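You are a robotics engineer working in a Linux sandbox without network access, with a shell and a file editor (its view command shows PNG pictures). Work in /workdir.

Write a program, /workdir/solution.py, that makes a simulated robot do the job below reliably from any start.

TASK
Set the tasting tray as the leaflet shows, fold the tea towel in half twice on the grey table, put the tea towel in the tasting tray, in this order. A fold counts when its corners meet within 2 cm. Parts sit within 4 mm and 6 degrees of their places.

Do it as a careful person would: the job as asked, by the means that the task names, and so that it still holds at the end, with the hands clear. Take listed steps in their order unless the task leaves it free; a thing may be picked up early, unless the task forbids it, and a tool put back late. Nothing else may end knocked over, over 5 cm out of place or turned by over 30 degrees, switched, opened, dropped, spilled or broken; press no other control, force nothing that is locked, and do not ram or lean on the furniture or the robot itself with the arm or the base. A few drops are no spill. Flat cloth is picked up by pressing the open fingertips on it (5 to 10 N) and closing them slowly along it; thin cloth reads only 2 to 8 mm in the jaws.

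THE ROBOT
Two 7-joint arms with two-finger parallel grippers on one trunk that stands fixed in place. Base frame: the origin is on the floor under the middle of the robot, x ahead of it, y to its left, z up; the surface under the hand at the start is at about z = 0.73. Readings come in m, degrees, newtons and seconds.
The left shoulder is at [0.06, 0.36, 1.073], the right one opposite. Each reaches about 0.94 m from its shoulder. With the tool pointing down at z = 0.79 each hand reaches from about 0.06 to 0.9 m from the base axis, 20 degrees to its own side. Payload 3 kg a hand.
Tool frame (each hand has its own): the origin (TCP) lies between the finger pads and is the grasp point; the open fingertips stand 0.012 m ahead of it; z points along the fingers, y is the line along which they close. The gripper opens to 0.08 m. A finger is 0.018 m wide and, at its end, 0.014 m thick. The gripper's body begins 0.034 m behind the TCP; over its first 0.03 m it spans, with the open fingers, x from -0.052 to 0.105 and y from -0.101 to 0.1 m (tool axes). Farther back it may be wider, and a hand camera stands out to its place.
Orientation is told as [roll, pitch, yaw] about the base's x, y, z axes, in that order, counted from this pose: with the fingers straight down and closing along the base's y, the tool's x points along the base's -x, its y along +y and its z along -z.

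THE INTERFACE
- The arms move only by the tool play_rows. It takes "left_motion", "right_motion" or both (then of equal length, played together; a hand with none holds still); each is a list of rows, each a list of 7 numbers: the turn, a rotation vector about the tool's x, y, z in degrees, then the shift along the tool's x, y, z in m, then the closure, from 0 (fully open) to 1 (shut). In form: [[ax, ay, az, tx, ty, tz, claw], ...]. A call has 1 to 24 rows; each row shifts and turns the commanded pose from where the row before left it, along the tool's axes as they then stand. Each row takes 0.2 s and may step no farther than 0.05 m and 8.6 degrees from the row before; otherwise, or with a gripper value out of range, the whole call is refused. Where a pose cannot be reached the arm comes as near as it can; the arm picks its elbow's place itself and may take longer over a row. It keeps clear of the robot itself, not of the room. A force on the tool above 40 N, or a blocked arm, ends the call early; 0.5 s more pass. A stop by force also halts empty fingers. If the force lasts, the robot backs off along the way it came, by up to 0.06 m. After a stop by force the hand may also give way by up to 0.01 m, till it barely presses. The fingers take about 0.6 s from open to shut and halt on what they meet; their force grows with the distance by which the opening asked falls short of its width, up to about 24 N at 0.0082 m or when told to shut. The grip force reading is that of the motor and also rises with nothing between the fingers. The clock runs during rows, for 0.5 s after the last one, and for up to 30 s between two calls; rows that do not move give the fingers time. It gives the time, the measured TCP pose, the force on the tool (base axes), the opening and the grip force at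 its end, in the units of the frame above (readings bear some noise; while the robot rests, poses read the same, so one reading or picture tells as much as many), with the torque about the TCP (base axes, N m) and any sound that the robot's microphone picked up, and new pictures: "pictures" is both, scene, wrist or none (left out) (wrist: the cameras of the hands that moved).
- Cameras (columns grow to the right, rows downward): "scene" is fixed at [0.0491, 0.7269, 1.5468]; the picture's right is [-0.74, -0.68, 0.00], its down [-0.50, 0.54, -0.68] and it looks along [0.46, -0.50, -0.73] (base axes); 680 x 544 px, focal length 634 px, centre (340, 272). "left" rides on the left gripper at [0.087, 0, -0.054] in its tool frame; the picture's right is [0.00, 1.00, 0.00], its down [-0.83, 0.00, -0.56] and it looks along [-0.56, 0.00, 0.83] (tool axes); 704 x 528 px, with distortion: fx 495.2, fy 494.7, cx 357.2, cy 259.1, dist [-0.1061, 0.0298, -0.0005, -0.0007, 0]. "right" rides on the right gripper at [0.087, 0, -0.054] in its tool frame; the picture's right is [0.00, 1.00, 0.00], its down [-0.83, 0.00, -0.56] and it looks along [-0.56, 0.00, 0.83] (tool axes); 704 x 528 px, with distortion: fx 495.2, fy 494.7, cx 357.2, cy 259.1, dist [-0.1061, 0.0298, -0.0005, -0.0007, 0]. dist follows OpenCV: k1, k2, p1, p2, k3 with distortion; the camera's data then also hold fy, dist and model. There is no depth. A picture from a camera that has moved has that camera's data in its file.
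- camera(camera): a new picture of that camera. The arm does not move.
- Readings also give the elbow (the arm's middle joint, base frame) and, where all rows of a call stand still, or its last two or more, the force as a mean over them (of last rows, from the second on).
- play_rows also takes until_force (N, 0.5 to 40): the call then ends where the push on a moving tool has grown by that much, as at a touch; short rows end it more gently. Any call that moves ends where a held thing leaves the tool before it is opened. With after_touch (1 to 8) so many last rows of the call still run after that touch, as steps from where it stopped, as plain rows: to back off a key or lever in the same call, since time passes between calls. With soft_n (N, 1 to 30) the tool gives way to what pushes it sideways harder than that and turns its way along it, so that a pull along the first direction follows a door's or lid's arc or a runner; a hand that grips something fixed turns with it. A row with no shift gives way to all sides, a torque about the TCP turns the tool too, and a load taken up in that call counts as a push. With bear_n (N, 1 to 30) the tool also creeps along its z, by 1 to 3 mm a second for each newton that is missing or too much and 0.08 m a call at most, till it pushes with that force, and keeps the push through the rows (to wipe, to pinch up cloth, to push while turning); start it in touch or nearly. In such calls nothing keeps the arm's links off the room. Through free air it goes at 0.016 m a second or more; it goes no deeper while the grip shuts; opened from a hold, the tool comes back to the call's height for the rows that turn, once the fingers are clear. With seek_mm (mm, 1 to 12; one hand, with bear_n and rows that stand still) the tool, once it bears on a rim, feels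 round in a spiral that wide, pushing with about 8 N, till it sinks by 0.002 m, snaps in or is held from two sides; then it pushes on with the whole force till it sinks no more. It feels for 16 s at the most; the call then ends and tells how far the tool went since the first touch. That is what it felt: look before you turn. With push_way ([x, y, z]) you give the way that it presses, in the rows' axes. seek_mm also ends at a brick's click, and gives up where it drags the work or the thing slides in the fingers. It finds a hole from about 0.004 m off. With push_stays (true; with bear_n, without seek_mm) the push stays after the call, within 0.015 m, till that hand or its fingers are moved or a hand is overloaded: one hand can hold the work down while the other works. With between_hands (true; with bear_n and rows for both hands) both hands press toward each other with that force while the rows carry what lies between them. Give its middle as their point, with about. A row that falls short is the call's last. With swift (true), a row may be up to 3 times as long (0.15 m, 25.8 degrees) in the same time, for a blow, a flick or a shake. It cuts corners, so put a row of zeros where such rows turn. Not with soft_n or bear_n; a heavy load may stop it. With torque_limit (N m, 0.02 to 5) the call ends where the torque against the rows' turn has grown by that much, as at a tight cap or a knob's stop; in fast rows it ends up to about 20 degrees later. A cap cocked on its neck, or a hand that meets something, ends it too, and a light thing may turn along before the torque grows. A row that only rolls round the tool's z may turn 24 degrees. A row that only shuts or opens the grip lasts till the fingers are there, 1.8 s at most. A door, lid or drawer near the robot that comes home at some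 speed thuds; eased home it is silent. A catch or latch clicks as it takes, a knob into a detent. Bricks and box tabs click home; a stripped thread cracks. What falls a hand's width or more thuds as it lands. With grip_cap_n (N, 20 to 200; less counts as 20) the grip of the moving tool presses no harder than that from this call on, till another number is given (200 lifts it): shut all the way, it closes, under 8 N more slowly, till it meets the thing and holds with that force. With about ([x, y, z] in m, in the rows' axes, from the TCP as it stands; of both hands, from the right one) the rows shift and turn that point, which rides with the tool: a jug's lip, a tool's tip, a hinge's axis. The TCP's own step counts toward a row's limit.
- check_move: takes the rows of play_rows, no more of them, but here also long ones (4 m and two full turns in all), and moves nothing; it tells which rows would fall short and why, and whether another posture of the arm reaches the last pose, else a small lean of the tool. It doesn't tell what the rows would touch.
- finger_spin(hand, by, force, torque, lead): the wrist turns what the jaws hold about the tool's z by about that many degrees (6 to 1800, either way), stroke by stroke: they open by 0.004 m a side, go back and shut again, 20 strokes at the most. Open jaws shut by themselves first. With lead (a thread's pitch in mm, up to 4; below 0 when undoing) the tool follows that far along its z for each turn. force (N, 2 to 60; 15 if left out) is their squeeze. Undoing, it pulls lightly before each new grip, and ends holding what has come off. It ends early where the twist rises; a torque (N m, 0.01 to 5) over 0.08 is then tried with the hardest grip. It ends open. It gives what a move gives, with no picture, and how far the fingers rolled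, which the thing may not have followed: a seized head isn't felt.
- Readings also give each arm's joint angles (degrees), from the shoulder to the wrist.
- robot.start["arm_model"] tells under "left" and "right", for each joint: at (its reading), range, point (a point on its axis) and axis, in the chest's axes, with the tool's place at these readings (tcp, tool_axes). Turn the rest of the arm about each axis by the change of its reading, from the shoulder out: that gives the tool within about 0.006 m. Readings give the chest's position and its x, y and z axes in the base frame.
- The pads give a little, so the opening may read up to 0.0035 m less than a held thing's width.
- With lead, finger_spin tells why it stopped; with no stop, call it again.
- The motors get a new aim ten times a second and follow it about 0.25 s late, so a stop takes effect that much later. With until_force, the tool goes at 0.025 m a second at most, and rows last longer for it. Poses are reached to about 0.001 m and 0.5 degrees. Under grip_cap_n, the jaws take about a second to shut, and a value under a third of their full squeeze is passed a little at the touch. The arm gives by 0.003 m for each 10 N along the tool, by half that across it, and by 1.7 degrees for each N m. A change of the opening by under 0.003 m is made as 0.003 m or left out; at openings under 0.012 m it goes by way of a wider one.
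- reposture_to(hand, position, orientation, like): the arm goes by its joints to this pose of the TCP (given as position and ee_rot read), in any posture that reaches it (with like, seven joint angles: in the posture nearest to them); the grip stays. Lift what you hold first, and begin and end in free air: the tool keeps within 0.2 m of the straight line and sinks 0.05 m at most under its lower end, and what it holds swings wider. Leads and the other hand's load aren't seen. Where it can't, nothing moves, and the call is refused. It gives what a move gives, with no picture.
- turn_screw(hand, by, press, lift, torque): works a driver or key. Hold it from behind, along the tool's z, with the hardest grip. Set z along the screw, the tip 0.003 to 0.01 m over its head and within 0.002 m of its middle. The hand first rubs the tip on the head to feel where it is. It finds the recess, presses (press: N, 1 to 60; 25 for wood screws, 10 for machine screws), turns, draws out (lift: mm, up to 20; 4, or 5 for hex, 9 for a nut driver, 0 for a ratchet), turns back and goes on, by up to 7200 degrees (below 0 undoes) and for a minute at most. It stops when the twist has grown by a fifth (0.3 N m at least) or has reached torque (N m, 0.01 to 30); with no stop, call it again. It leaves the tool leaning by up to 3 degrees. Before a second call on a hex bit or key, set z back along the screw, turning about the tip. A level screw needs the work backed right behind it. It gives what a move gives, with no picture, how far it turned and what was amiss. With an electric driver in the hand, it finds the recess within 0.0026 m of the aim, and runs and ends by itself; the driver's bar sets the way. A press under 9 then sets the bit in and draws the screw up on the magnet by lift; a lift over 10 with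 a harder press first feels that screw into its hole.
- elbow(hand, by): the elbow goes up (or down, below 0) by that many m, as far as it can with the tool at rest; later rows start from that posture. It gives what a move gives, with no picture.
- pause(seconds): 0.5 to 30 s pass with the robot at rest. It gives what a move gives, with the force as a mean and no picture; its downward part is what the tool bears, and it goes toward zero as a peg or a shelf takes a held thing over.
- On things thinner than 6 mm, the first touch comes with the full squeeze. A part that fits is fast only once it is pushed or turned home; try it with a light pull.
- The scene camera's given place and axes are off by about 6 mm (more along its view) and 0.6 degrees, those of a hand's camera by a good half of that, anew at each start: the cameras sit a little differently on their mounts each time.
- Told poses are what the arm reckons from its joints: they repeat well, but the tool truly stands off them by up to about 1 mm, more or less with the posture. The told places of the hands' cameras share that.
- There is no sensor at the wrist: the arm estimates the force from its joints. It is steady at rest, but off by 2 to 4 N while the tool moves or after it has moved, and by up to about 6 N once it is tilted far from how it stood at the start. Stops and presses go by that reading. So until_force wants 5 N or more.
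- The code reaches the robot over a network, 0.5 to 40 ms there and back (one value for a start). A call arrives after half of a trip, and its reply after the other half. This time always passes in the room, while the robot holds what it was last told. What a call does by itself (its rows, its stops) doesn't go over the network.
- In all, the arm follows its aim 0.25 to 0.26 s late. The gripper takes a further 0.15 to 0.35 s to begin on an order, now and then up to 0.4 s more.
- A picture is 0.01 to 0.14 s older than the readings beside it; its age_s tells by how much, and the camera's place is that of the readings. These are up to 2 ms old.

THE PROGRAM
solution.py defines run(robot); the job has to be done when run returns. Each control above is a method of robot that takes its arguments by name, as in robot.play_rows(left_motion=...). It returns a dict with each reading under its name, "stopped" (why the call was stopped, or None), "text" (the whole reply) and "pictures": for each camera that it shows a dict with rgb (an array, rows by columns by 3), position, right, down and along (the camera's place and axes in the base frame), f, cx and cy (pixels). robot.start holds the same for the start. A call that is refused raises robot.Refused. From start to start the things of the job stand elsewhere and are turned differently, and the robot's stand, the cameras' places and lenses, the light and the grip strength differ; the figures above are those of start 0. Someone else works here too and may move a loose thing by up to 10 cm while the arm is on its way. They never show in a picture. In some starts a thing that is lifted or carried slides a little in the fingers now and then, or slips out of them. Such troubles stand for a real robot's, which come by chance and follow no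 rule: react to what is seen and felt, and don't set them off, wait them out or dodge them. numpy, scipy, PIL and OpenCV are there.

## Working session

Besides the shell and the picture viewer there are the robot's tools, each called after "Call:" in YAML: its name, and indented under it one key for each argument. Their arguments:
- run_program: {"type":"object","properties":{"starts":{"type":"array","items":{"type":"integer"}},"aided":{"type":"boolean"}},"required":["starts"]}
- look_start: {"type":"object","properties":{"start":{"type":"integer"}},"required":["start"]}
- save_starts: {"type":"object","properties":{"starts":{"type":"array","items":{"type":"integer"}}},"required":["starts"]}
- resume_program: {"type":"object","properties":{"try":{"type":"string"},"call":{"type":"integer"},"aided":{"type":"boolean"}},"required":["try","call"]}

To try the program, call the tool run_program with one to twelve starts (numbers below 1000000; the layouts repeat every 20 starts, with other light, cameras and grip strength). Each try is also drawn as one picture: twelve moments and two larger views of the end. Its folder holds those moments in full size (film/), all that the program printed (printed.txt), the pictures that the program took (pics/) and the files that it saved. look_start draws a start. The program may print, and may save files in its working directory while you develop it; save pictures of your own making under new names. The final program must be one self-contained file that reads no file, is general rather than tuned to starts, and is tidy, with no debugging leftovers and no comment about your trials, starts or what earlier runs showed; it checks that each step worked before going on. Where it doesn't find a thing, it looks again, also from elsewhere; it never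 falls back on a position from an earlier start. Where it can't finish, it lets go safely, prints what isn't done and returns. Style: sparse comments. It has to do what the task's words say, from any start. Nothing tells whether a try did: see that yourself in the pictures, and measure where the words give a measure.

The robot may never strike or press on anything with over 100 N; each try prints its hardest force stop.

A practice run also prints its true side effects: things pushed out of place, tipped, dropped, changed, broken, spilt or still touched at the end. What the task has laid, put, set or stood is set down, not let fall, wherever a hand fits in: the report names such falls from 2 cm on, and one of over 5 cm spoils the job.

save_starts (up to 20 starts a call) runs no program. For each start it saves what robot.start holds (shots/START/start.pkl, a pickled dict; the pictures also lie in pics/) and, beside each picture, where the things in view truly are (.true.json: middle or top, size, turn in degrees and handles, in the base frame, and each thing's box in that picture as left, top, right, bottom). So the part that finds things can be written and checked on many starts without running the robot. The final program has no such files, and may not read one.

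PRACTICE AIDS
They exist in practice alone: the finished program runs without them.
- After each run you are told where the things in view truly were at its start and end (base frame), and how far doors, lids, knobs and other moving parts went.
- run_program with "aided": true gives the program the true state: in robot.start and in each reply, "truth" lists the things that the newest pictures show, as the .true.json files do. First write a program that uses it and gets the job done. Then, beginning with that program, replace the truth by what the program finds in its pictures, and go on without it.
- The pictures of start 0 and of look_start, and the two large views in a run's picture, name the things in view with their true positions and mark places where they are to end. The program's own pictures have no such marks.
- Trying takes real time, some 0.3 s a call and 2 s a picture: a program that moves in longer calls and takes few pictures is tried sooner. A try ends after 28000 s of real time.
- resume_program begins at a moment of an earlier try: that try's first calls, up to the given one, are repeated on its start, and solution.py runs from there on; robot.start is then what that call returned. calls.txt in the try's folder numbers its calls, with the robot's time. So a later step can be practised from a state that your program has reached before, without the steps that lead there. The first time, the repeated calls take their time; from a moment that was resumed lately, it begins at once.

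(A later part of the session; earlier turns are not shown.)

```bash
cd /workdir && cat src/30_arms.py; cat src/50_cloth.py
```

```text
# ---------------------------------------------------------------- the arms

def hand_points(width):
    """The hand with its camera, in the tool's axes."""
    tip = block((-0.009, 0.009), (width / 2, width / 2 + 0.014), (-0.005, 0.012))
    root = block((-0.012, 0.012), (width / 2 + 0.008, width / 2 + 0.026), (-0.034, -0.014))
    return np.r_[tip, root, tip * [1, -1, 1], root * [1, -1, 1],
                 block((-0.026, 0.026), (-0.103, 0.103), (-0.034, -0.034)),
                 block((-0.03, 0.03), (-0.103, 0.103), (-0.11, -0.07), 0.04),
                 block((-0.053, -0.026), (-0.019, 0.019), (-0.08, -0.043), 0.013),
                 block((0.072, 0.112), (-0.016, 0.016), (-0.08, -0.044), 0.014),
                 block((0.03, 0.07), (0, 0), (-0.07, -0.07), 0.02),
                 block((-0.05, 0.05), (-0.05, 0.05), (-0.26, -0.11), 0.05)]


def strain(hand, point, axes):
    """0 where the arm stands easily, over 1 where it cannot stand."""
    reach = point - 0.207 * axes[:, 2] - SHOULDER[hand]
    outward = unit(reach - axes[:, 2] * (reach @ axes[:, 2]))
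    span = np.linalg.norm(reach - 0.088 * outward)
    twist = np.degrees(np.arctan2(np.cross(-axes[:, 0], outward) @ axes[:, 2], -axes[:, 0] @ outward))
    inward = twist if hand == "right" else -twist
    return max(0.0, (0.29 - span) / 0.075, (span - 0.64) / 0.07, (-inward - 85) / 28, (inward - 120) / 50)


def own_yaw(hand, yaw):
    """This yaw, counted within the range of the hand's last joint."""
    middle = 50 if hand == "right" else -50
    return middle + wrap(yaw - middle)


def between(a, b, t):
    turn = Rotation.from_matrix(a[1].T @ b[1]).as_rotvec()
    return a[0] + (b[0] - a[0]) * t, a[1] @ Rotation.from_rotvec(turn * t).as_matrix()


class Arms:
    def __init__(self, robot):
        self.robot, self.now = robot, robot.start
        self.opening = {h: 0.08 if self.width(h) > 0.07 else 0.0 for h in HANDS}
        self.mount = {h: np.zeros(6) for h in HANDS}
        self.lens = {h: np.linalg.inv(frame(*self.pose(h))) @ camera_frame(self.now["pictures"][h]) for h in HANDS}

    def point(self, hand):
        return np.array(self.now[hand + "_position"], float)

    def axes(self, hand):
        roll, pitch, yaw = self.now[hand + "_ee_rot"]
        return tool(yaw, pitch, roll)

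    def pose(self, hand):
        return self.point(hand), self.axes(hand)

    def width(self, hand):
        return self.now[hand + "_gripper_width"]

    def force(self, hand):
        return np.array(self.now[hand + "_contact_force"], float)

    def look(self, hand):
        picture = self.robot.camera(camera=hand)["pictures"][hand]
        return View(picture, self.lens[hand], self.width(hand), self.mount[hand])

    def play(self, rows, **options):
        """Play rows for each hand; returns why they stopped early, if they did."""
        for k in range(0, len(next(iter(rows.values()))), 24):
            motions = {hand + "_motion": some[k:k + 24] for hand, some in rows.items()}
            try:
                self.now = self.robot.play_rows(pictures="none", **motions, **options)
            except self.robot.Refused as refusal:
                raise Trouble(f"a move was refused ({refusal})") from refusal
            if self.now["stopped"]:
                return self.now["stopped"]
        return None

    def follow(self, paths, step=0.04, **options):
        """Lead each hand through its (point, axes) poses, in step with the other."""
        last = {hand: self.pose(hand) for hand in paths}
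        rows = {hand: [] for hand in paths}
        for goals in zip(*paths.values()):
            legs = {hand: (last[hand], (np.asarray(p, float), axes)) for hand, (p, axes) in zip(paths, goals)}
            count = int(np.ceil(max(max(np.linalg.norm(b[0] - a[0]) / step, 1e-3,
                                        np.degrees(Rotation.from_matrix(a[1].T @ b[1]).magnitude()) / 8)
                                    for a, b in legs.values())))
            for hand, leg in legs.items():
                for k in range(count):
                    (p, axes), (q, turned) = between(*leg, k / count), between(*leg, (k + 1) / count)
                    turn = Rotation.from_matrix(axes.T @ turned).as_rotvec(degrees=True)
                    rows[hand].append([*turn.tolist(), *((q - p) @ axes).tolist(), 1 - self.opening[hand] / 0.08])
                last[hand] = leg[1]
        return self.play(rows, **options)

    def move(self, hand, point, axes=None, step=0.04, **options):
        return self.follow({hand: [(point, self.axes(hand) if axes is None else axes)]}, step, **options)

    def shift(self, hands, by, step=0.04, **options):
        return self.follow({h: [(self.point(h) + by, self.axes(h))] for h in hands}, step, **options)

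    def settle(self, hand, point, axes, step=0.02):
        for _ in range(3):
            stopped = self.move(hand, point, axes, step)
            if stopped or np.linalg.norm(self.point(hand) - point) < 0.0007:
                return stopped
        return None

    def grip(self, hands, opening, rows=1):
        return self.grip_each(dict.fromkeys(hands, opening), rows)

    def grip_each(self, openings, rows=1, still=None):
        """Set each hand's opening; the finger on the side that its still points to keeps its place."""
        steps = {}
        for hand, opening in openings.items():
            side = np.sign(np.dot(still[hand], self.axes(hand)[:2, 1])) if still else 0
            widths = np.linspace(min(self.width(hand), 0.08), opening, rows + 1)
            # Rows with a shift, however slight, do not wait for the fingers, which then move evenly.
            steps[hand] = [[0.0, 0.0, 0.0, 0.0, float((a - b) / 2 * side), 5e-5 * (-1) ** k * (rows > 1), float(np.clip(1 - b / 0.08, 0, 1))]
                           for k, (a, b) in enumerate(zip(widths, widths[1:]))]
            self.opening[hand] = opening
        return self.play(steps)

    def wait(self, seconds):
        self.now = self.robot.pause(seconds=seconds)

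    def untangle(self, hand):
        """Near its limits an arm swings the elbow out and keeps it there; bring it back in free air."""
        joints = self.now[hand + "_joint angles"]
        if abs(joints[2]) > 60 or abs(joints[0]) > 90:
            try:
                self.now = self.robot.reposture_to(hand=hand, position=PARK[hand].tolist(), orientation=[0, 0, 0],
                                                   like=[0, -20, 0, 140, 0, 60, 0])
            except self.robot.Refused:
                pass


class Bench:
    """What is known of the table, and how to move over it."""

    def __init__(self, robot):
        self.arms = Arms(robot)
        self.tray = None
        self.near_edge = None
        self.left_end = None
        self.leaflet = None
        self.loose = {}
        self.seated = []

    def foot_of(self, part):
        return at(self.tray.pocket(part.pocket), part.seat) if part in self.seated else self.loose.get(part)

    def leaflet_x(self, y):
        return self.leaflet[0] + self.leaflet[1] * y

    def room(self, points, without=()):
        """The least gap between these points and the things on the table."""
        height, gaps = points[:, 2] - TABLE, [np.ones(len(points))]
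        for part in LEAFLET_ORDER:
            foot = self.foot_of(part)
            if foot is not None and part not in without:
                gaps.append(np.maximum(np.linalg.norm(points[:, :2] - foot[:2], axis=1) - part.radius,
                                       points[:, 2] - foot[2] - part.height))
        if self.tray and "tray" not in without:
            local = self.tray.local(points)
            hollow = np.minimum(([0.13, 0.097] - np.abs(local - [0.184, 0])).min(1), height - FLOOR)
            gaps.append(np.max([self.tray.gap(points), height - np.where(local[:, 0] > 0.04, WALL, DECK), hollow], axis=0))
        if self.leaflet and self.tray:
            before = (self.leaflet_x(points[:, 1]) + 0.5 * height - points[:, 0]) * 0.89 - 0.004
            gaps.append(np.max([before, height - 0.27, 0.11 - self.tray.local(points)[:, 1]], axis=0))
        return float(np.min(gaps))

    def travel(self, hand, point, axes, load=None, without=(), margin=0.012, step=0.04, slack=0.012, again=True):
        """Go up, across and down, as low as clears everything; it ends higher if there is no room."""
        arms = self.arms
        body = hand_points(max(arms.width(hand), arms.opening[hand]))
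        body = body if load is None else np.r_[body, load]
        point = np.array(point, float)
        while self.room(body @ axes.T + point, without) < min(margin, 0.008) and point[2] < 1.12:
            point[2] += 0.004
        start, goal = arms.pose(hand), (point, axes)
        detours = [0.0] if load is None or dist(start[0], point) < 0.1 else [0.0, 0.05, 0.1]
        sideways = np.cross(UP, unit((point - start[0]) * [1, 1, 0])) * np.sign(start[0][1] - point[1])
        yaws = [own_yaw(hand, heading(r[:, 1]) - 90) for r in (start[1], axes)]

        def route(level, detour):
            a, b = ((np.r_[p[:2], max(p[2], level)], r) for p, r in (start, goal))
            if np.ptp(yaws) > 165:
                return [a, ((a[0] + b[0]) / 2, tool(np.mean(yaws))), b]
            return [a] + [(p + detour * sideways, r) for p, r in (between(a, b, t) for t in (0.3, 0.8)) if detour] + [b]

        def clear(poses):
            for a, b in zip(poses, poses[1:]):
                turn = np.degrees(Rotation.from_matrix(a[1].T @ b[1]).magnitude())
                for t in np.linspace(0, 1, int(max(dist(a[0], b[0]) / 0.012, turn / 6)) + 2):
                    p, r = between(a, b, t)
                    if self.room(body @ r.T + p, without) <= margin:
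                        return False
            return True

        routes = (route(level, d) for level in np.arange(min(start[0][2], point[2]), 1.12, 0.01) for d in detours)
        path = next(filter(clear, routes), route(1.12, 0.0))
        path = ([path[0]] * 2 if path[0][0][2] > start[0][2] + 0.002 else []) + path[1:]
        path += [path[-1], goal] if path[-1][0][2] > point[2] + 0.002 else []
        stopped = arms.follow({hand: path}, step)
        if again and not stopped and load is None and np.linalg.norm(arms.point(hand) - point) > slack:
            self.step_aside(hand)
            return self.travel(hand, point, axes, load, without, margin, step, slack, False)
        if stopped or np.linalg.norm(arms.point(hand) - point) > slack:
            raise Trouble(f"the {hand} hand did not arrive ({stopped})")

    def step_aside(self, hand):
        """Away from the other arm, as far as there is room."""
        point, axes = self.arms.pose(hand)
        body = hand_points(0.08) @ axes.T + point
        for shift in (0.15, 0.1, 0.05):
            shift = np.r_[shift * OUTWARD[hand], 0]
            if min(self.room(body + t * shift) for t in np.linspace(0.1, 1, 10)) > 0.012:
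                self.arms.shift([hand], shift)
                break

    def park(self, hand):
        self.travel(hand, PARK[hand], tool())
        self.arms.untangle(hand)

    def viewpoint(self, hand, target, distance, yaw=0.0, pitch=30.0):
        """A pose with the target in the middle of the hand's picture."""
        def cost(pose, change):
            tight = ramp(self.room(hand_points(0.08) @ pose[1].T + pose[0]), 0.03, 0.0)
            return change + 3 * strain(hand, *pose) ** 2 + 9 * tight

        options = []
        for turn in (0, -20, 20):
            for lean in range(-15, 56, 5):
                axes = tool(yaw + turn, lean)
                pose = (target - axes @ (LENS + distance * LENS_AXIS), axes)
                options.append((cost(pose, abs(lean - pitch) / 30 + abs(turn) / 30), pose))
        return min(options, key=lambda o: o[0])[1]

    def look_at(self, hand, target, distance, yaw=0.0, pitch=30.0):
        self.arms.opening[hand] = 0.08
        self.travel(hand, *self.viewpoint(hand, target, distance, yaw, pitch), margin=0.025, step=0.048, slack=0.07)
        return self.arms.look(hand)

    def find_tray(self):
        places = [(0.5, -0.33), (0.42, -0.42), (0.62, -0.3), (0.4, -0.15), (0.6, -0.55), (0.55, 0.0), (0.45, -0.65)]
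        for xy in ([self.tray.row] if self.tray else []) + places:
            view = self.look_at("right", at(xy), 0.48)
            score, tray = spot_tray(view, Grid.around(xy, 0.36, 0.001), self.seated)
            note("tray", round(score, 2), tray)
            if score > 0.5:
                self.tray = tray
                return view
        raise Trouble("the tray was not found")

    def note_borders(self, view):
        low = self.tray.spot(0, 0.12) - [0.22, 0]
        edge, leaflet = spot_borders(view, Grid(low, low + [0.7, 0.55], 0.001))
        self.near_edge, self.leaflet = edge or self.near_edge, leaflet or self.leaflet

    def find_table_end(self, x):
        for left, distance in ((0.8, 0.4), (0.7, 0.5), (0.95, 0.5), (0.55, 0.5)):
            xy = np.array([x, self.tray.row[1] + left])
            self.left_end = spot_table_end(self.look_at("left", at(xy), distance), Grid(xy - [0.16, 0.25], xy + [0.2, 0.25], 0.001))
            note("table end", self.left_end, self.tray.row[1] + .855)
            if self.left_end:
                return
        raise Trouble("the table's end was not found")

    def calibrate(self, hand, views, marks_in, layout, slack):
        """Fit the camera's offset on its mount; marks_in(view) gives the points of the layout that a view shows."""
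        mount = self.arms.mount[hand]
        counts = {}
        for depth in (0.0, -0.005, 0.005, -0.01, 0.01):
            mount[:] = [0, 0, depth, 0, 0, 0]
            counts[depth] = sum(len(marks_in(view)) for view in views)
            if counts[depth] >= 2.5 * len(views):
                break
        mount[2] = max(counts, key=counts.get)
        for _ in range(2):
            marks = [marks_in(view) for view in views]
            if sum(len(m) > 1 for m in marks) < len(views) - 1:
                return False
            fitted, misfit = fit_mount(list(zip(views, marks)), mount, layout, slack)
            note("mount", hand, np.round(fitted * 1e3, 1), round(misfit, 2), [len(m) for m in marks], counts)
            if misfit > 1.5:
                return False
            mount[:] = fitted
        return True

    def calibrate_right(self):
        """On the tray's pockets."""
        for _ in range(3):
            views = [self.find_tray()]
            views += [self.look_at("right", at(self.tray.row, DECK), distance, yaw, 15)
                      for yaw, distance in ((75, 0.24), (-75, 0.24), (0, 0.2))]
            layout = {k: at(self.tray.pocket(k), DECK) for k in range(3)}
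            if self.calibrate("right", views, lambda view: fit_pockets(view, self.tray)[1], layout, 0.05):
                self.tray = fit_pockets(views[-1], self.tray)[0] or self.tray
                return
        raise Trouble("the views of the tray do not agree")

    def calibrate_left(self):
        """On the loose parts, whose places the right hand's camera has given."""
        self.park("right")
        known = {part: foot + UP * part.face[0][0] for part, foot in self.loose.items()}
        target = np.mean(sorted(known.values(), key=lambda p: dist(p, SHOULDER["left"]))[:3], axis=0)
        views = [self.look_at("left", target, distance, yaw, 15) for yaw, distance in ((0, 0.42), (-100, 0.27), (-30, 0.25))]

        def marks_in(view):
            feet = {part: fit_part(view, part, foot) for part, foot in self.loose.items() if view.sees(known[part])}
            return {part: foot + UP * part.face[0][0] for part, foot in feet.items()
                    if foot is not None and dist(foot, known[part]) < 0.025}

        self.calibrate("left", views, marks_in, known, 0.002)
        self.park("left")



# ---------------------------------------------------------------- seeing the towel

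LONG, SHORT = 0.442, 0.293


def normal(v):
    return np.array([-v[1], v[0]])


@dataclass
class Tip:
    point: np.ndarray
    inward: np.ndarray
    angle: float


class Cloth:
    """The towel's outline on a level plane, as one picture shows it."""

    def __init__(self, view, grid, tray, height=0.003):
        self.grid = grid
        rgb, valid = view.chart(grid, height)
        r, b = hues(blur(rgb, 1.0))
        grey = valid & (is_grey(r, b) > 0.5) & (rgb.mean(2) > 35)
        r, b = (v - (np.median(v[grey]) if grey.sum() > 2000 else 0) for v in (r, b))
        green = (-(r + b) / 2).astype(np.float32)
        local = tray.local(grid.points())
        allowed = valid & ~((local[..., 0] < 0.045) & (local[..., 1] < 0.125)) & (rgb.max(2) > 14)
        deep = allowed & (green > 0.15) & (r < -0.12) & (b < -0.05)
        deep = cv2.morphologyEx(deep.astype(np.uint8), cv2.MORPH_OPEN, disc(2))
        beside = cv2.dilate(deep, disc(12))
        bare = grey & (beside == 0) & (np.abs(green) < 0.05)
        green -= cv2.blur(green * bare, (81, 81)) / (cv2.blur(bare.astype(np.float32), (81, 81)) + 0.01)
        # The pale stripes are only a little greener than the table.
        pale = allowed & (green > np.maximum(0.038, 0.45 * cv2.dilate(green * deep, disc(2)))) & (r < 0.05)
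        mask = cv2.morphologyEx(pale.astype(np.uint8) & beside, cv2.MORPH_OPEN, disc(1))
        mask = cv2.morphologyEx(mask, cv2.MORPH_CLOSE, disc(7))
        contours = cv2.findContours(mask, cv2.RETR_EXTERNAL, cv2.CHAIN_APPROX_NONE)[0]
        contour = max(contours, key=cv2.contourArea, default=np.zeros((1, 1, 2), np.int32))
        self.mask = cv2.drawContours(np.zeros_like(mask), [contour], 0, 1, -1)
        self.area = self.mask.sum() * grid.cell ** 2
        self.middle = grid.xy(ndimage.center_of_mass(self.mask))
        self.outline = ndimage.gaussian_filter1d(grid.xy(contour[:, 0, ::-1]), 1.5, axis=0, mode="wrap")
        self.seen = grid.read(cv2.erode(np.pad(valid[1:-1, 1:-1], 1).astype(np.uint8), disc(3)), self.outline) > 0.5
        self.whole = self.seen.mean() > 0.985
        a, c = slopes(blur(np.log(rgb[..., 0] + 8), 1.0))
        weave = (a + 1j * c) ** 4 / (a * a + c * c + 1e-6) ** 1.5 * cv2.erode(self.mask, disc(3))
        self.weave = [blur(v, 9) for v in (weave.real, weave.imag, np.abs(weave))]

    def covers(self, xy):
        return self.grid.read(self.mask, np.asarray(xy)) > 0.5

    def tips(self, arm):
        """The outline's convex corners, judged over so many cells."""
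        points = self.outline
        before, after = (np.roll(points, n, 0) - points for n in (arm, -arm))
        before, after = (v / (np.linalg.norm(v, axis=1)[:, None] + 1e-9) for v in (before, after))
        angle = np.degrees(np.arccos(np.clip((before * after).sum(1), -1, 1)))
        angle[~self.covers(points + 0.006 * (before + after)) | ~self.seen] = 180
        sharp = (angle < 130) & (angle == ndimage.minimum_filter1d(angle, 61, mode="wrap"))
        return [Tip(points[k], unit(before[k] + after[k]), angle[k]) for k in np.nonzero(sharp)[0]]

    def farthest(self, origin):
        """The outline's tip that lies farthest from this point."""
        point = self.outline[np.linalg.norm(self.outline - origin[:2], axis=1).argmax()]
        ring = point + 0.055 * np.array([way(turn) for turn in range(0, 360, 3)])
        inside = self.covers(ring)
        return Tip(point, unit((ring[inside] - point).sum(0) + 0.01 * (self.middle - point)), 360 * inside.mean())

    def deepest(self):
        return self.grid.xy(np.unravel_index(cv2.distanceTransform(self.mask, cv2.DIST_L2, 3).argmax(), self.mask.shape))

    def checks(self, points):
        """The way that the checks run at these points, as a fourfold angle in complex form."""
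        real, imag, total = (self.grid.read(v, points) for v in self.weave)
        return (real + 1j * imag) / (total + 1e-3)

    def long_edge(self):
        """(ends, way into the towel) of the neatest long edge that lies on top, on the far side; the checks run with it."""
        best = (np.inf, None)
        for corner, end in permutations(self.tips(28) + self.tips(42), 2):
            along, length = unit(end.point - corner.point), dist(corner.point, end.point)
            side = np.sign(corner.inward @ normal(along)) * normal(along)
            if (70 < corner.angle < 128 and 0.35 < corner.inward @ along < 0.92 and end.inward @ along < -0.3
                    and side[0] < -0.6 and 0.78 * LONG < length < 1.06 * LONG):
                ways = self.checks(corner.point + 0.028 * side + np.arange(0.04, 0.27, 0.01)[:, None] * along)
                first = ways[:5].mean()
                parallel = (first / complex(*along) ** 4).real / (abs(first) + 0.02)
                steady = (ways[11:].mean() * first.conjugate()).real / (abs(first) + 0.1)
                flaws = abs(length - LONG) / 0.02 + sum(max(0, tip.angle - 98) for tip in (corner, end)) / 15
                note("   edge", (corner.point * 1e3).round(), (end.point * 1e3).round(), round(steady, 2), round(parallel, 2), round(flaws, 2))
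                free = not self.covers(corner.point - 0.009 * side + np.arange(0.03, 0.075, 0.01)[:, None] * along).any()
                if parallel > 0.4 and steady > 0.25:
                    best = min(best, (flaws - 3 * free - 10 * steady - 5 * parallel, ((corner.point, end.point), side)), key=lambda e: e[0])
        return best[1]

    def side(self, start, end):
        """The outline near the start of this side, as a line (point, direction)."""
        along = unit(end - start)
        run, off = (self.outline - start) @ along, (self.outline - start) @ normal(along)
        step = np.roll(self.outline, 5, 0) - np.roll(self.outline, -5, 0)
        near = (run > 0.012) & (run < 0.08) & (np.abs(off) < 0.03) & self.seen
        near &= np.abs(step @ along) > 2 * np.abs(step @ normal(along))
        if near.sum() < 15:
            return None
        middle = np.median(self.outline[near], axis=0)
        if np.ptp(run[near]) < 0.04:
            return middle, along
        line = cv2.fitLine((self.outline[near] * 1e3).astype(np.float32), cv2.DIST_L1, 0, 0.01, 0.01).ravel()
        return line[2:] / 1e3, line[:2].astype(float)

    def corner(self, guess, first, second):
        """Where the two sides meet that run from about here in these directions, or None."""
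        for _ in range(2):
            lines = [self.side(guess, guess + direction) for direction in (first, second)]
            if not all(lines) or abs(lines[0][1] @ normal(lines[1][1])) < 0.5:
                return None
            (p, u), (q, v) = lines
            guess = p + u * ((q - p) @ normal(v)) / (u @ normal(v))
        return guess

    def corners(self):
        """Near left, far left, far right and near right, taking the outline for a rectangle."""
        box = cv2.boxPoints(cv2.minAreaRect((self.outline * 1e3).astype(np.float32))).astype(float) / 1e3
        middle = box.mean(0)
        box = sorted(box, key=lambda p: -heading(p - middle))
        box = [self.outline[((self.outline - middle) @ (unit(box[k] - box[k - 1]) + unit(box[k] - box[k - 3]))).argmax()]
               for k in range(4)]
        fitted = [self.corner(box[k], box[k - 1] - box[k], box[k - 3] - box[k]) for k in range(4)]
        return np.array([rough if fine is None else fine for rough, fine in zip(box, fitted)])

    def raggedness(self, corners):
        """How far the outline and the figure of these corners part."""
        figure = np.concatenate([np.linspace(corners[k - 1], corners[k], 150) for k in range(4)])
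        gaps = np.linalg.norm(figure[:, None] - self.outline[::2], axis=2)
        return float(max(gaps.min(0).max(), gaps.min(1).max()))
```

```bash
cd /workdir && cat dev/dbg.py dev/r3.py xb mk lg tl; sed -n 1,150p src/40_tray.py
```

```text
import time as _time, pickle as _pickle
_log = open("log.txt", "w", buffering=1)
_trace = open("trace.txt", "w", buffering=1)
_t0 = _time.time()
_n = [0, 0.0]
np.set_printoptions(suppress=True, linewidth=200, legacy="1.25")
def note(*a):
    print("%4.0f %4.0f #%d" % (_time.time() - _t0, _n[1], _n[0]), *a, file=_log)
class Traced:
    def __init__(self, robot):
        self._r = robot; self.start = robot.start; self.Refused = robot.Refused; self.truth = {}
        self._see(robot.start)
        try: _pickle.dump(Arms(robot).lens, open("lens.pkl", "wb"))
        except Exception: pass
    def _see(self, r):
        for t in r.get("truth") or []:
            if "centre" in t or t["name"] not in self.truth: self.truth[t["name"]] = t
    def __getattr__(self, name):
        f = getattr(self._r, name)
        def g(**k):
            r = f(**k); _n[0] += 1; self.last = r; _n[1] = r.get("time", _n[1]); self._see(r)
            s = "#%d %.1f %s " % (_n[0], _n[1], name)
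            for h in ("left", "right"):
                if h + "_motion" in k:
                    m = np.array(k[h + "_motion"])
                    s += "%s[%d %s c%.2f] p%s r%s f%s w%.4f g%.0f " % (h[0].upper(), len(m), (m[:, 3:6].sum(0) * 1e3).round(1), m[-1, 6], np.array(r[h + "_position"]), np.array(r[h + "_ee_rot"]), np.array(r[h + "_contact_force"]), r[h + "_gripper_width"], r[h + "_grip_force"])
            s += str({a: b for a, b in k.items() if "motion" not in a and a != "pictures"}) + " " + str(r.get("stopped") or "")
            extra = [l for l in r.get("text", "").splitlines() if l.strip() and not l.startswith(("left_", "right_", "time", "chest", "stopped", "right joints", "left joints"))]
            print(s, *([] if name == "camera" else extra), file=_trace)
            return r
        return g
TRUE = dict(zip([p.name for p in LEAFLET_ORDER], ['tasting cup', 'infuser basket', 'cup lid', 'sand timer', 'leaf caddy', 'caddy lid']))
def spy(folder, shot=True):
    robot = folder.arms.robot
    if not robot.truth: return ""
    if shot: robot.camera(camera="scene")
    t = robot.truth.get("tea towel")
    if not t or "own_corners" not in t: return "?"
    c = np.array(t["own_corners"])
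    return "T%s o%.2f S%d/%d" % (str((c * 1e3 - [0, 0, 730]).round().astype(int).tolist()).replace(" ", ""), t["lies_open"], round(max(np.linalg.norm(p - q) for p in c for q in c) * 1e3), round(max(dist(p, q) for p in c for q in c) * 1e3))
import json as _json
_data = open("data.txt", "w", buffering=1)
V = {}
def rec(folder, tag, shot=True, **k):
    robot = folder.arms.robot
    if shot and robot.truth: robot.camera(camera="scene")
    t = robot.truth.get("tea towel") or {}
    A = folder.arms
    d = dict(tag=tag, n=_n[0], t=_n[1], T=t.get("own_corners"), top=t.get("top_z"), **{h: A.point(h).tolist() + A.now[h + "_ee_rot"] + [A.width(h)] for h in HANDS}, **k)
    print(_json.dumps(d, default=lambda a: np.asarray(a).tolist()), file=_data)
def draw_variants(rng):
    for k, o in CHOICES.items(): V[k] = o[rng.integers(len(o))]
_run = run
_TF = TowelFolder
class TowelFolder(_TF):
    def __init__(self, bench):
        _pickle.dump((bench.tray.row, bench.tray.yaw, bench.near_edge, bench.leaflet, bench.arms.mount, _n[0]), open("state.pkl", "wb"))
        super().__init__(bench)
        rng = np.random.default_rng(int(abs(bench.tray.row[0]) * 1e7) % 100000); draw_variants(rng); note("LOOK variants", {k: V[k] for k in CHOICES})
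        globals().update({k: V[k] for k in CHOICES}); self._t0 = _n[1]
    def step(self):
        if _n[1] - self._t0 > BUDGET + 100 * self.folds: raise KeyError("budget")
        return super().step()
def run(robot):
    _run(Traced(robot))
#!/bin/bash
cd /workdir; printf "RUN='%s'\nDO='''%s'''\n" "${2:-125_start17}" "$1" > /tmp/cfg.py; ./mk dev/dbg.py dev/states.py dev/xb.py /tmp/cfg.py
#!/bin/bash
# usage: ./mk [extra files]  -> solution.py ; lib.py holds the sources without extras
cd /workdir; cat src/*.py > dev/lib.py; cat src/*.py "$@" > solution.py; python3 -m py_compile solution.py
#!/bin/bash
# lg RUN [pattern]: towel part of the logs
cd /workdir; for d in runs/${1}_start*; do echo "== $d"; sed -n '/TRAYDONE/,$p' $d/log.txt | grep -E "${2:-LOOK|TROUBLE|GAVE|span|halted}" | cut -c6-190 | sed 's/area //; s/True //; s/\. / /g; s/\.\]/]/g; s/ o[01]\...//'; grep -c TROUBLE <(sed '/TRAYDONE/,$d' $d/log.txt); done
#!/bin/bash
cd /workdir; for d in "$@"; do for e in runs/${d}_start*; do echo == $e; grep -E "guesses|tipped|stand up|RESULT|NOT F|TROUBLE" <(sed '/TRAYDONE/,$d' $e/log.txt) | sed -E "s/'size'[^]]*\], //; s/'foot_top.*//; s/'name': //; s/array//g; s/\., +/ /g; s/\.\]\)/]/g; s/\(\[ */[/g; s/\(stopped in.*one\)//" | cut -c6-250; done; done
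# ---------------------------------------------------------------- setting the tray

SURVEY = ((0.12, 0.27), (0.08, 0.33), (0.14, 0.05), (0.1, 0.48), (0.0, 0.2), (0.22, 0.25), (0.1, -0.15))
SEARCH = [np.zeros(2)] + [r * way(a) for r, first in ((0.0016, 0), (0.003, 30)) for a in range(first, 360, 60)]


def part_points(part):
    return outline([(h, part.radius) for h in (0, part.height / 2, part.height)], count=12)[0]


def grasp_pose(part, foot, yaw, lean):
    """The tool's pose with its pads on the upper end of the part."""
    axes = tool(yaw, lean)
    height = part.tips + 0.012 * np.cos(np.radians(lean)) + 0.008 * abs(np.sin(np.radians(lean)))
    middle = min(height - 0.003, (part.tips + part.height) / 2)
    return foot + UP * middle + axes[:, 2] * (height - middle) / axes[2, 2], axes


def slant_grasp(part, foot, yaw, lean):
    """The same for any lean, where nothing round the part limits how low the fingers reach."""
    axes = tool(yaw, lean)
    return foot + UP * (part.tips + part.height) / 2 - 0.005 * axes[:, 2], axes


class Hold:
    """Where a part sits in the fingers. Its edges, as seen right after gripping, tell if it slides or swings."""

    def __init__(self, part, hand, view, stand):
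        self.part, self.hand = part, hand
        self.points, self.tangents = outline(part.face + part.sides, heading(carried(np.linalg.inv(stand), view.place)), 55, 60)
        self.seat = np.linalg.inv(view.hand) @ stand
        self.down = -self.seat[:3, 2]
        self.seat[1, 3] = 0
        nudges = [frame([x, y, 0], np.eye(3)) @ self.seat for x, y in block((-0.003, 0.003), (-0.003, 0.003), (0, 0), 0.0004)[:, :2]]
        sharpness = self.profiles(view, nudges)[..., 4:9].max(-1).mean(-1)
        self.seat[1, 3] = nudges[sharpness.argmax()][1, 3]
        self.first, self.slide = self.seat, 0.0
        self.edges = self.profiles(view, [self.seat])[0]
        self.edges -= self.edges.mean(-1, keepdims=True)

    def profiles(self, view, seats):
        """For each seat and each circle of the part, the mean edge strength across it."""
        poses = view.hand @ np.array(seats)
        uv, ahead = (view.project(p @ poses[:, :3, :3].transpose(0, 2, 1) + poses[:, None, :3, 3])
                     for p in (self.points, self.points + 0.0005 * self.tangents))
        normal = (ahead - uv)[..., ::-1] * [1, -1] / (np.linalg.norm(ahead - uv, axis=-1, keepdims=True) + 1e-9)
        across = sample(view.log, uv[:, :, None] + normal[:, :, None] * np.linspace(-8.5, 8.5, 14)[:, None])
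        slope = np.linalg.norm(np.diff(across, axis=2), axis=-1)
        return (slope / (slope + 0.06)).reshape(len(seats), len(self.part.face + self.part.sides), -1, 13).mean(2)

    def moved(self, slide, swing):
        return frame(slide * self.down, Rotation.from_euler("y", swing, degrees=True).as_matrix()) @ self.first

    def best(self, view, slides, swings, circles):
        trials = [(slide, swing) for slide in slides for swing in swings]
        now, then = self.profiles(view, [self.moved(*t) for t in trials])[:, :circles], self.edges[:circles]
        now -= now.mean(-1, keepdims=True)
        power = (then ** 2).sum()
        match = (now * then).sum((1, 2)) / np.sqrt(power * np.maximum((now ** 2).sum((1, 2)), 0.5 * power))
        return float(match.max()), trials[match.argmax()]

    def update(self, view):
        """Follow a slide by the upper circles, as the foot may be hidden; returns whether the part hangs straight."""
        upper = sum(height > 0.005 for height, _ in self.part.face + self.part.sides)
        still = self.best(view, self.slide + np.array([-0.0003, 0, 0.0003]), [0], upper)[0]
        slid, (slide, _) = self.best(view, np.arange(-0.01, 0.02, 0.0003), [0], upper)
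        note("   hold", round(still, 2), round(slid, 2), round(slide * 1e3, 1))
        if max(still, slid) < 0.6:
            swung, motion = self.best(view, np.arange(-0.003, 0.012, 0.0006), np.arange(-30, 30.1, 1.2), None)
            note("   swung", round(swung, 2), round(motion[0] * 1e3, 1), round(motion[1], 1))
            if swung > 0.8:
                self.seat = self.moved(*motion)
                return abs(motion[1]) < 3
        if slid > still + 0.15:
            self.slide = slide
        self.seat = self.moved(self.slide, 0)
        return max(still, slid) > 0.4

    def load(self, slack=0.0):
        points = carried(self.seat, part_points(self.part))
        return np.r_[points, points + slack * self.down]

    def pose_for(self, foot, yaw):
        """The tool's pose that stands the part upright on this point."""
        upright = self.seat[:3, :3].T
        axes = spin(yaw - heading(upright[:, 1]) + 90) @ upright
        return foot - axes @ self.seat[:3, 3], axes

    def mask(self, view):
        corners = view.project(carried(view.hand, self.load() * 1.05), True)
        cv2.fillConvexPoly(view.free, cv2.convexHull(corners.astype(np.int32)), 0)


class TraySetter:
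    def __init__(self, bench):
        self.bench, self.arms = bench, bench.arms
        self.hold = None

    def goal(self, part):
        return at(self.bench.tray.pocket(part.pocket), part.seat)

    def overlook(self, k):
        return self.bench.look_at("right", at(self.bench.tray.spot(*SURVEY[k])), 0.5, 12 * (k % 2), 30 - 18 * (k % 2))

    def survey(self, wanted):
        """Look over the table until the wanted part is found."""
        bench = self.bench
        views = []
        bench.loose.pop(wanted, None)
        for k in range(len(SURVEY)):
            views.append(self.overlook(k))
            bench.note_borders(views[-1])
            self.note_parts(views)
            missing = [p for p in LEAFLET_ORDER if bench.foot_of(p) is None]
            if bench.leaflet and wanted not in missing and (not missing or k >= 3):
                return
        if wanted not in bench.loose:
            raise Trouble(f"the {wanted.name} was not found")

    def note_parts(self, views):
        bench = self.bench
        grid = Grid(bench.tray.row - [0.2, 0.3], bench.tray.row + [0.42, 0.7], 0.001)
        taken = [bench.foot_of(p) for p in bench.seated]
        found = {}
        for part in LEAFLET_ORDER:
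            if part in bench.seated:
                continue
            for score, xy in spot_part(views[-1], part, grid, count=4):
                if score > (0.55 if part.colour in (is_grey, is_green) else 0.3) and all(dist(xy, t) > 0.028 for t in taken):
                    if part.colour is is_grey and CUP not in bench.seated:
                        score = self.agreement(views, part, xy)
                    found[part] = max(found.get(part, (0.35, None)), (score, xy), key=lambda f: f[0])
        bench.loose.update({part: at(xy) for part, (_, xy) in found.items() if xy is not None})
        note("  parts", {p.name: (round(s, 2), None if xy is None else xy.round(3).tolist()) for p, (s, xy) in found.items()})

    @staticmethod
    def agreement(views, part, xy):
        """Cup and basket have the same rim. It coincides between views only at its true height, and the cup's is white."""
        feet = [(view, fit_part(view, part, at(xy))) for view in views if view.sees(at(xy, part.height))]
        feet = [(view, foot) for view, foot in feet if foot is not None and dist(foot, xy) < 0.02]
        if len(feet) < 2 or (min(whiteness(view, part, foot) for view, foot in feet) > 0.27) != (part is CUP):
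            return 0.0
        return float(ramp(np.median([dist(foot, xy) for _, foot in feet[:-1]]), 0.006, 0.001))

    def inspect(self, part, foot):
        """Where the part stands near this place, seen aslant and from above, and whether it stands level."""
        views = [self.bench.look_at("right", foot + UP * part.height, 0.19, 0, pitch) for pitch in (0, 34)]
        foot = locate(views, part, foot)
        note("  inspect", part.name, None if foot is None else (((foot - self.goal(part)) * 1e3).round(1), [round(fit_level(v, part.face, foot)[1], 2) for v in views]), self.arms.robot.truth.get(TRUE[part.name], {}).get("tilt"))
        return foot, foot is not None and fit_level(views[0], part.face, foot, give=0.003)[1] > 0.72
```

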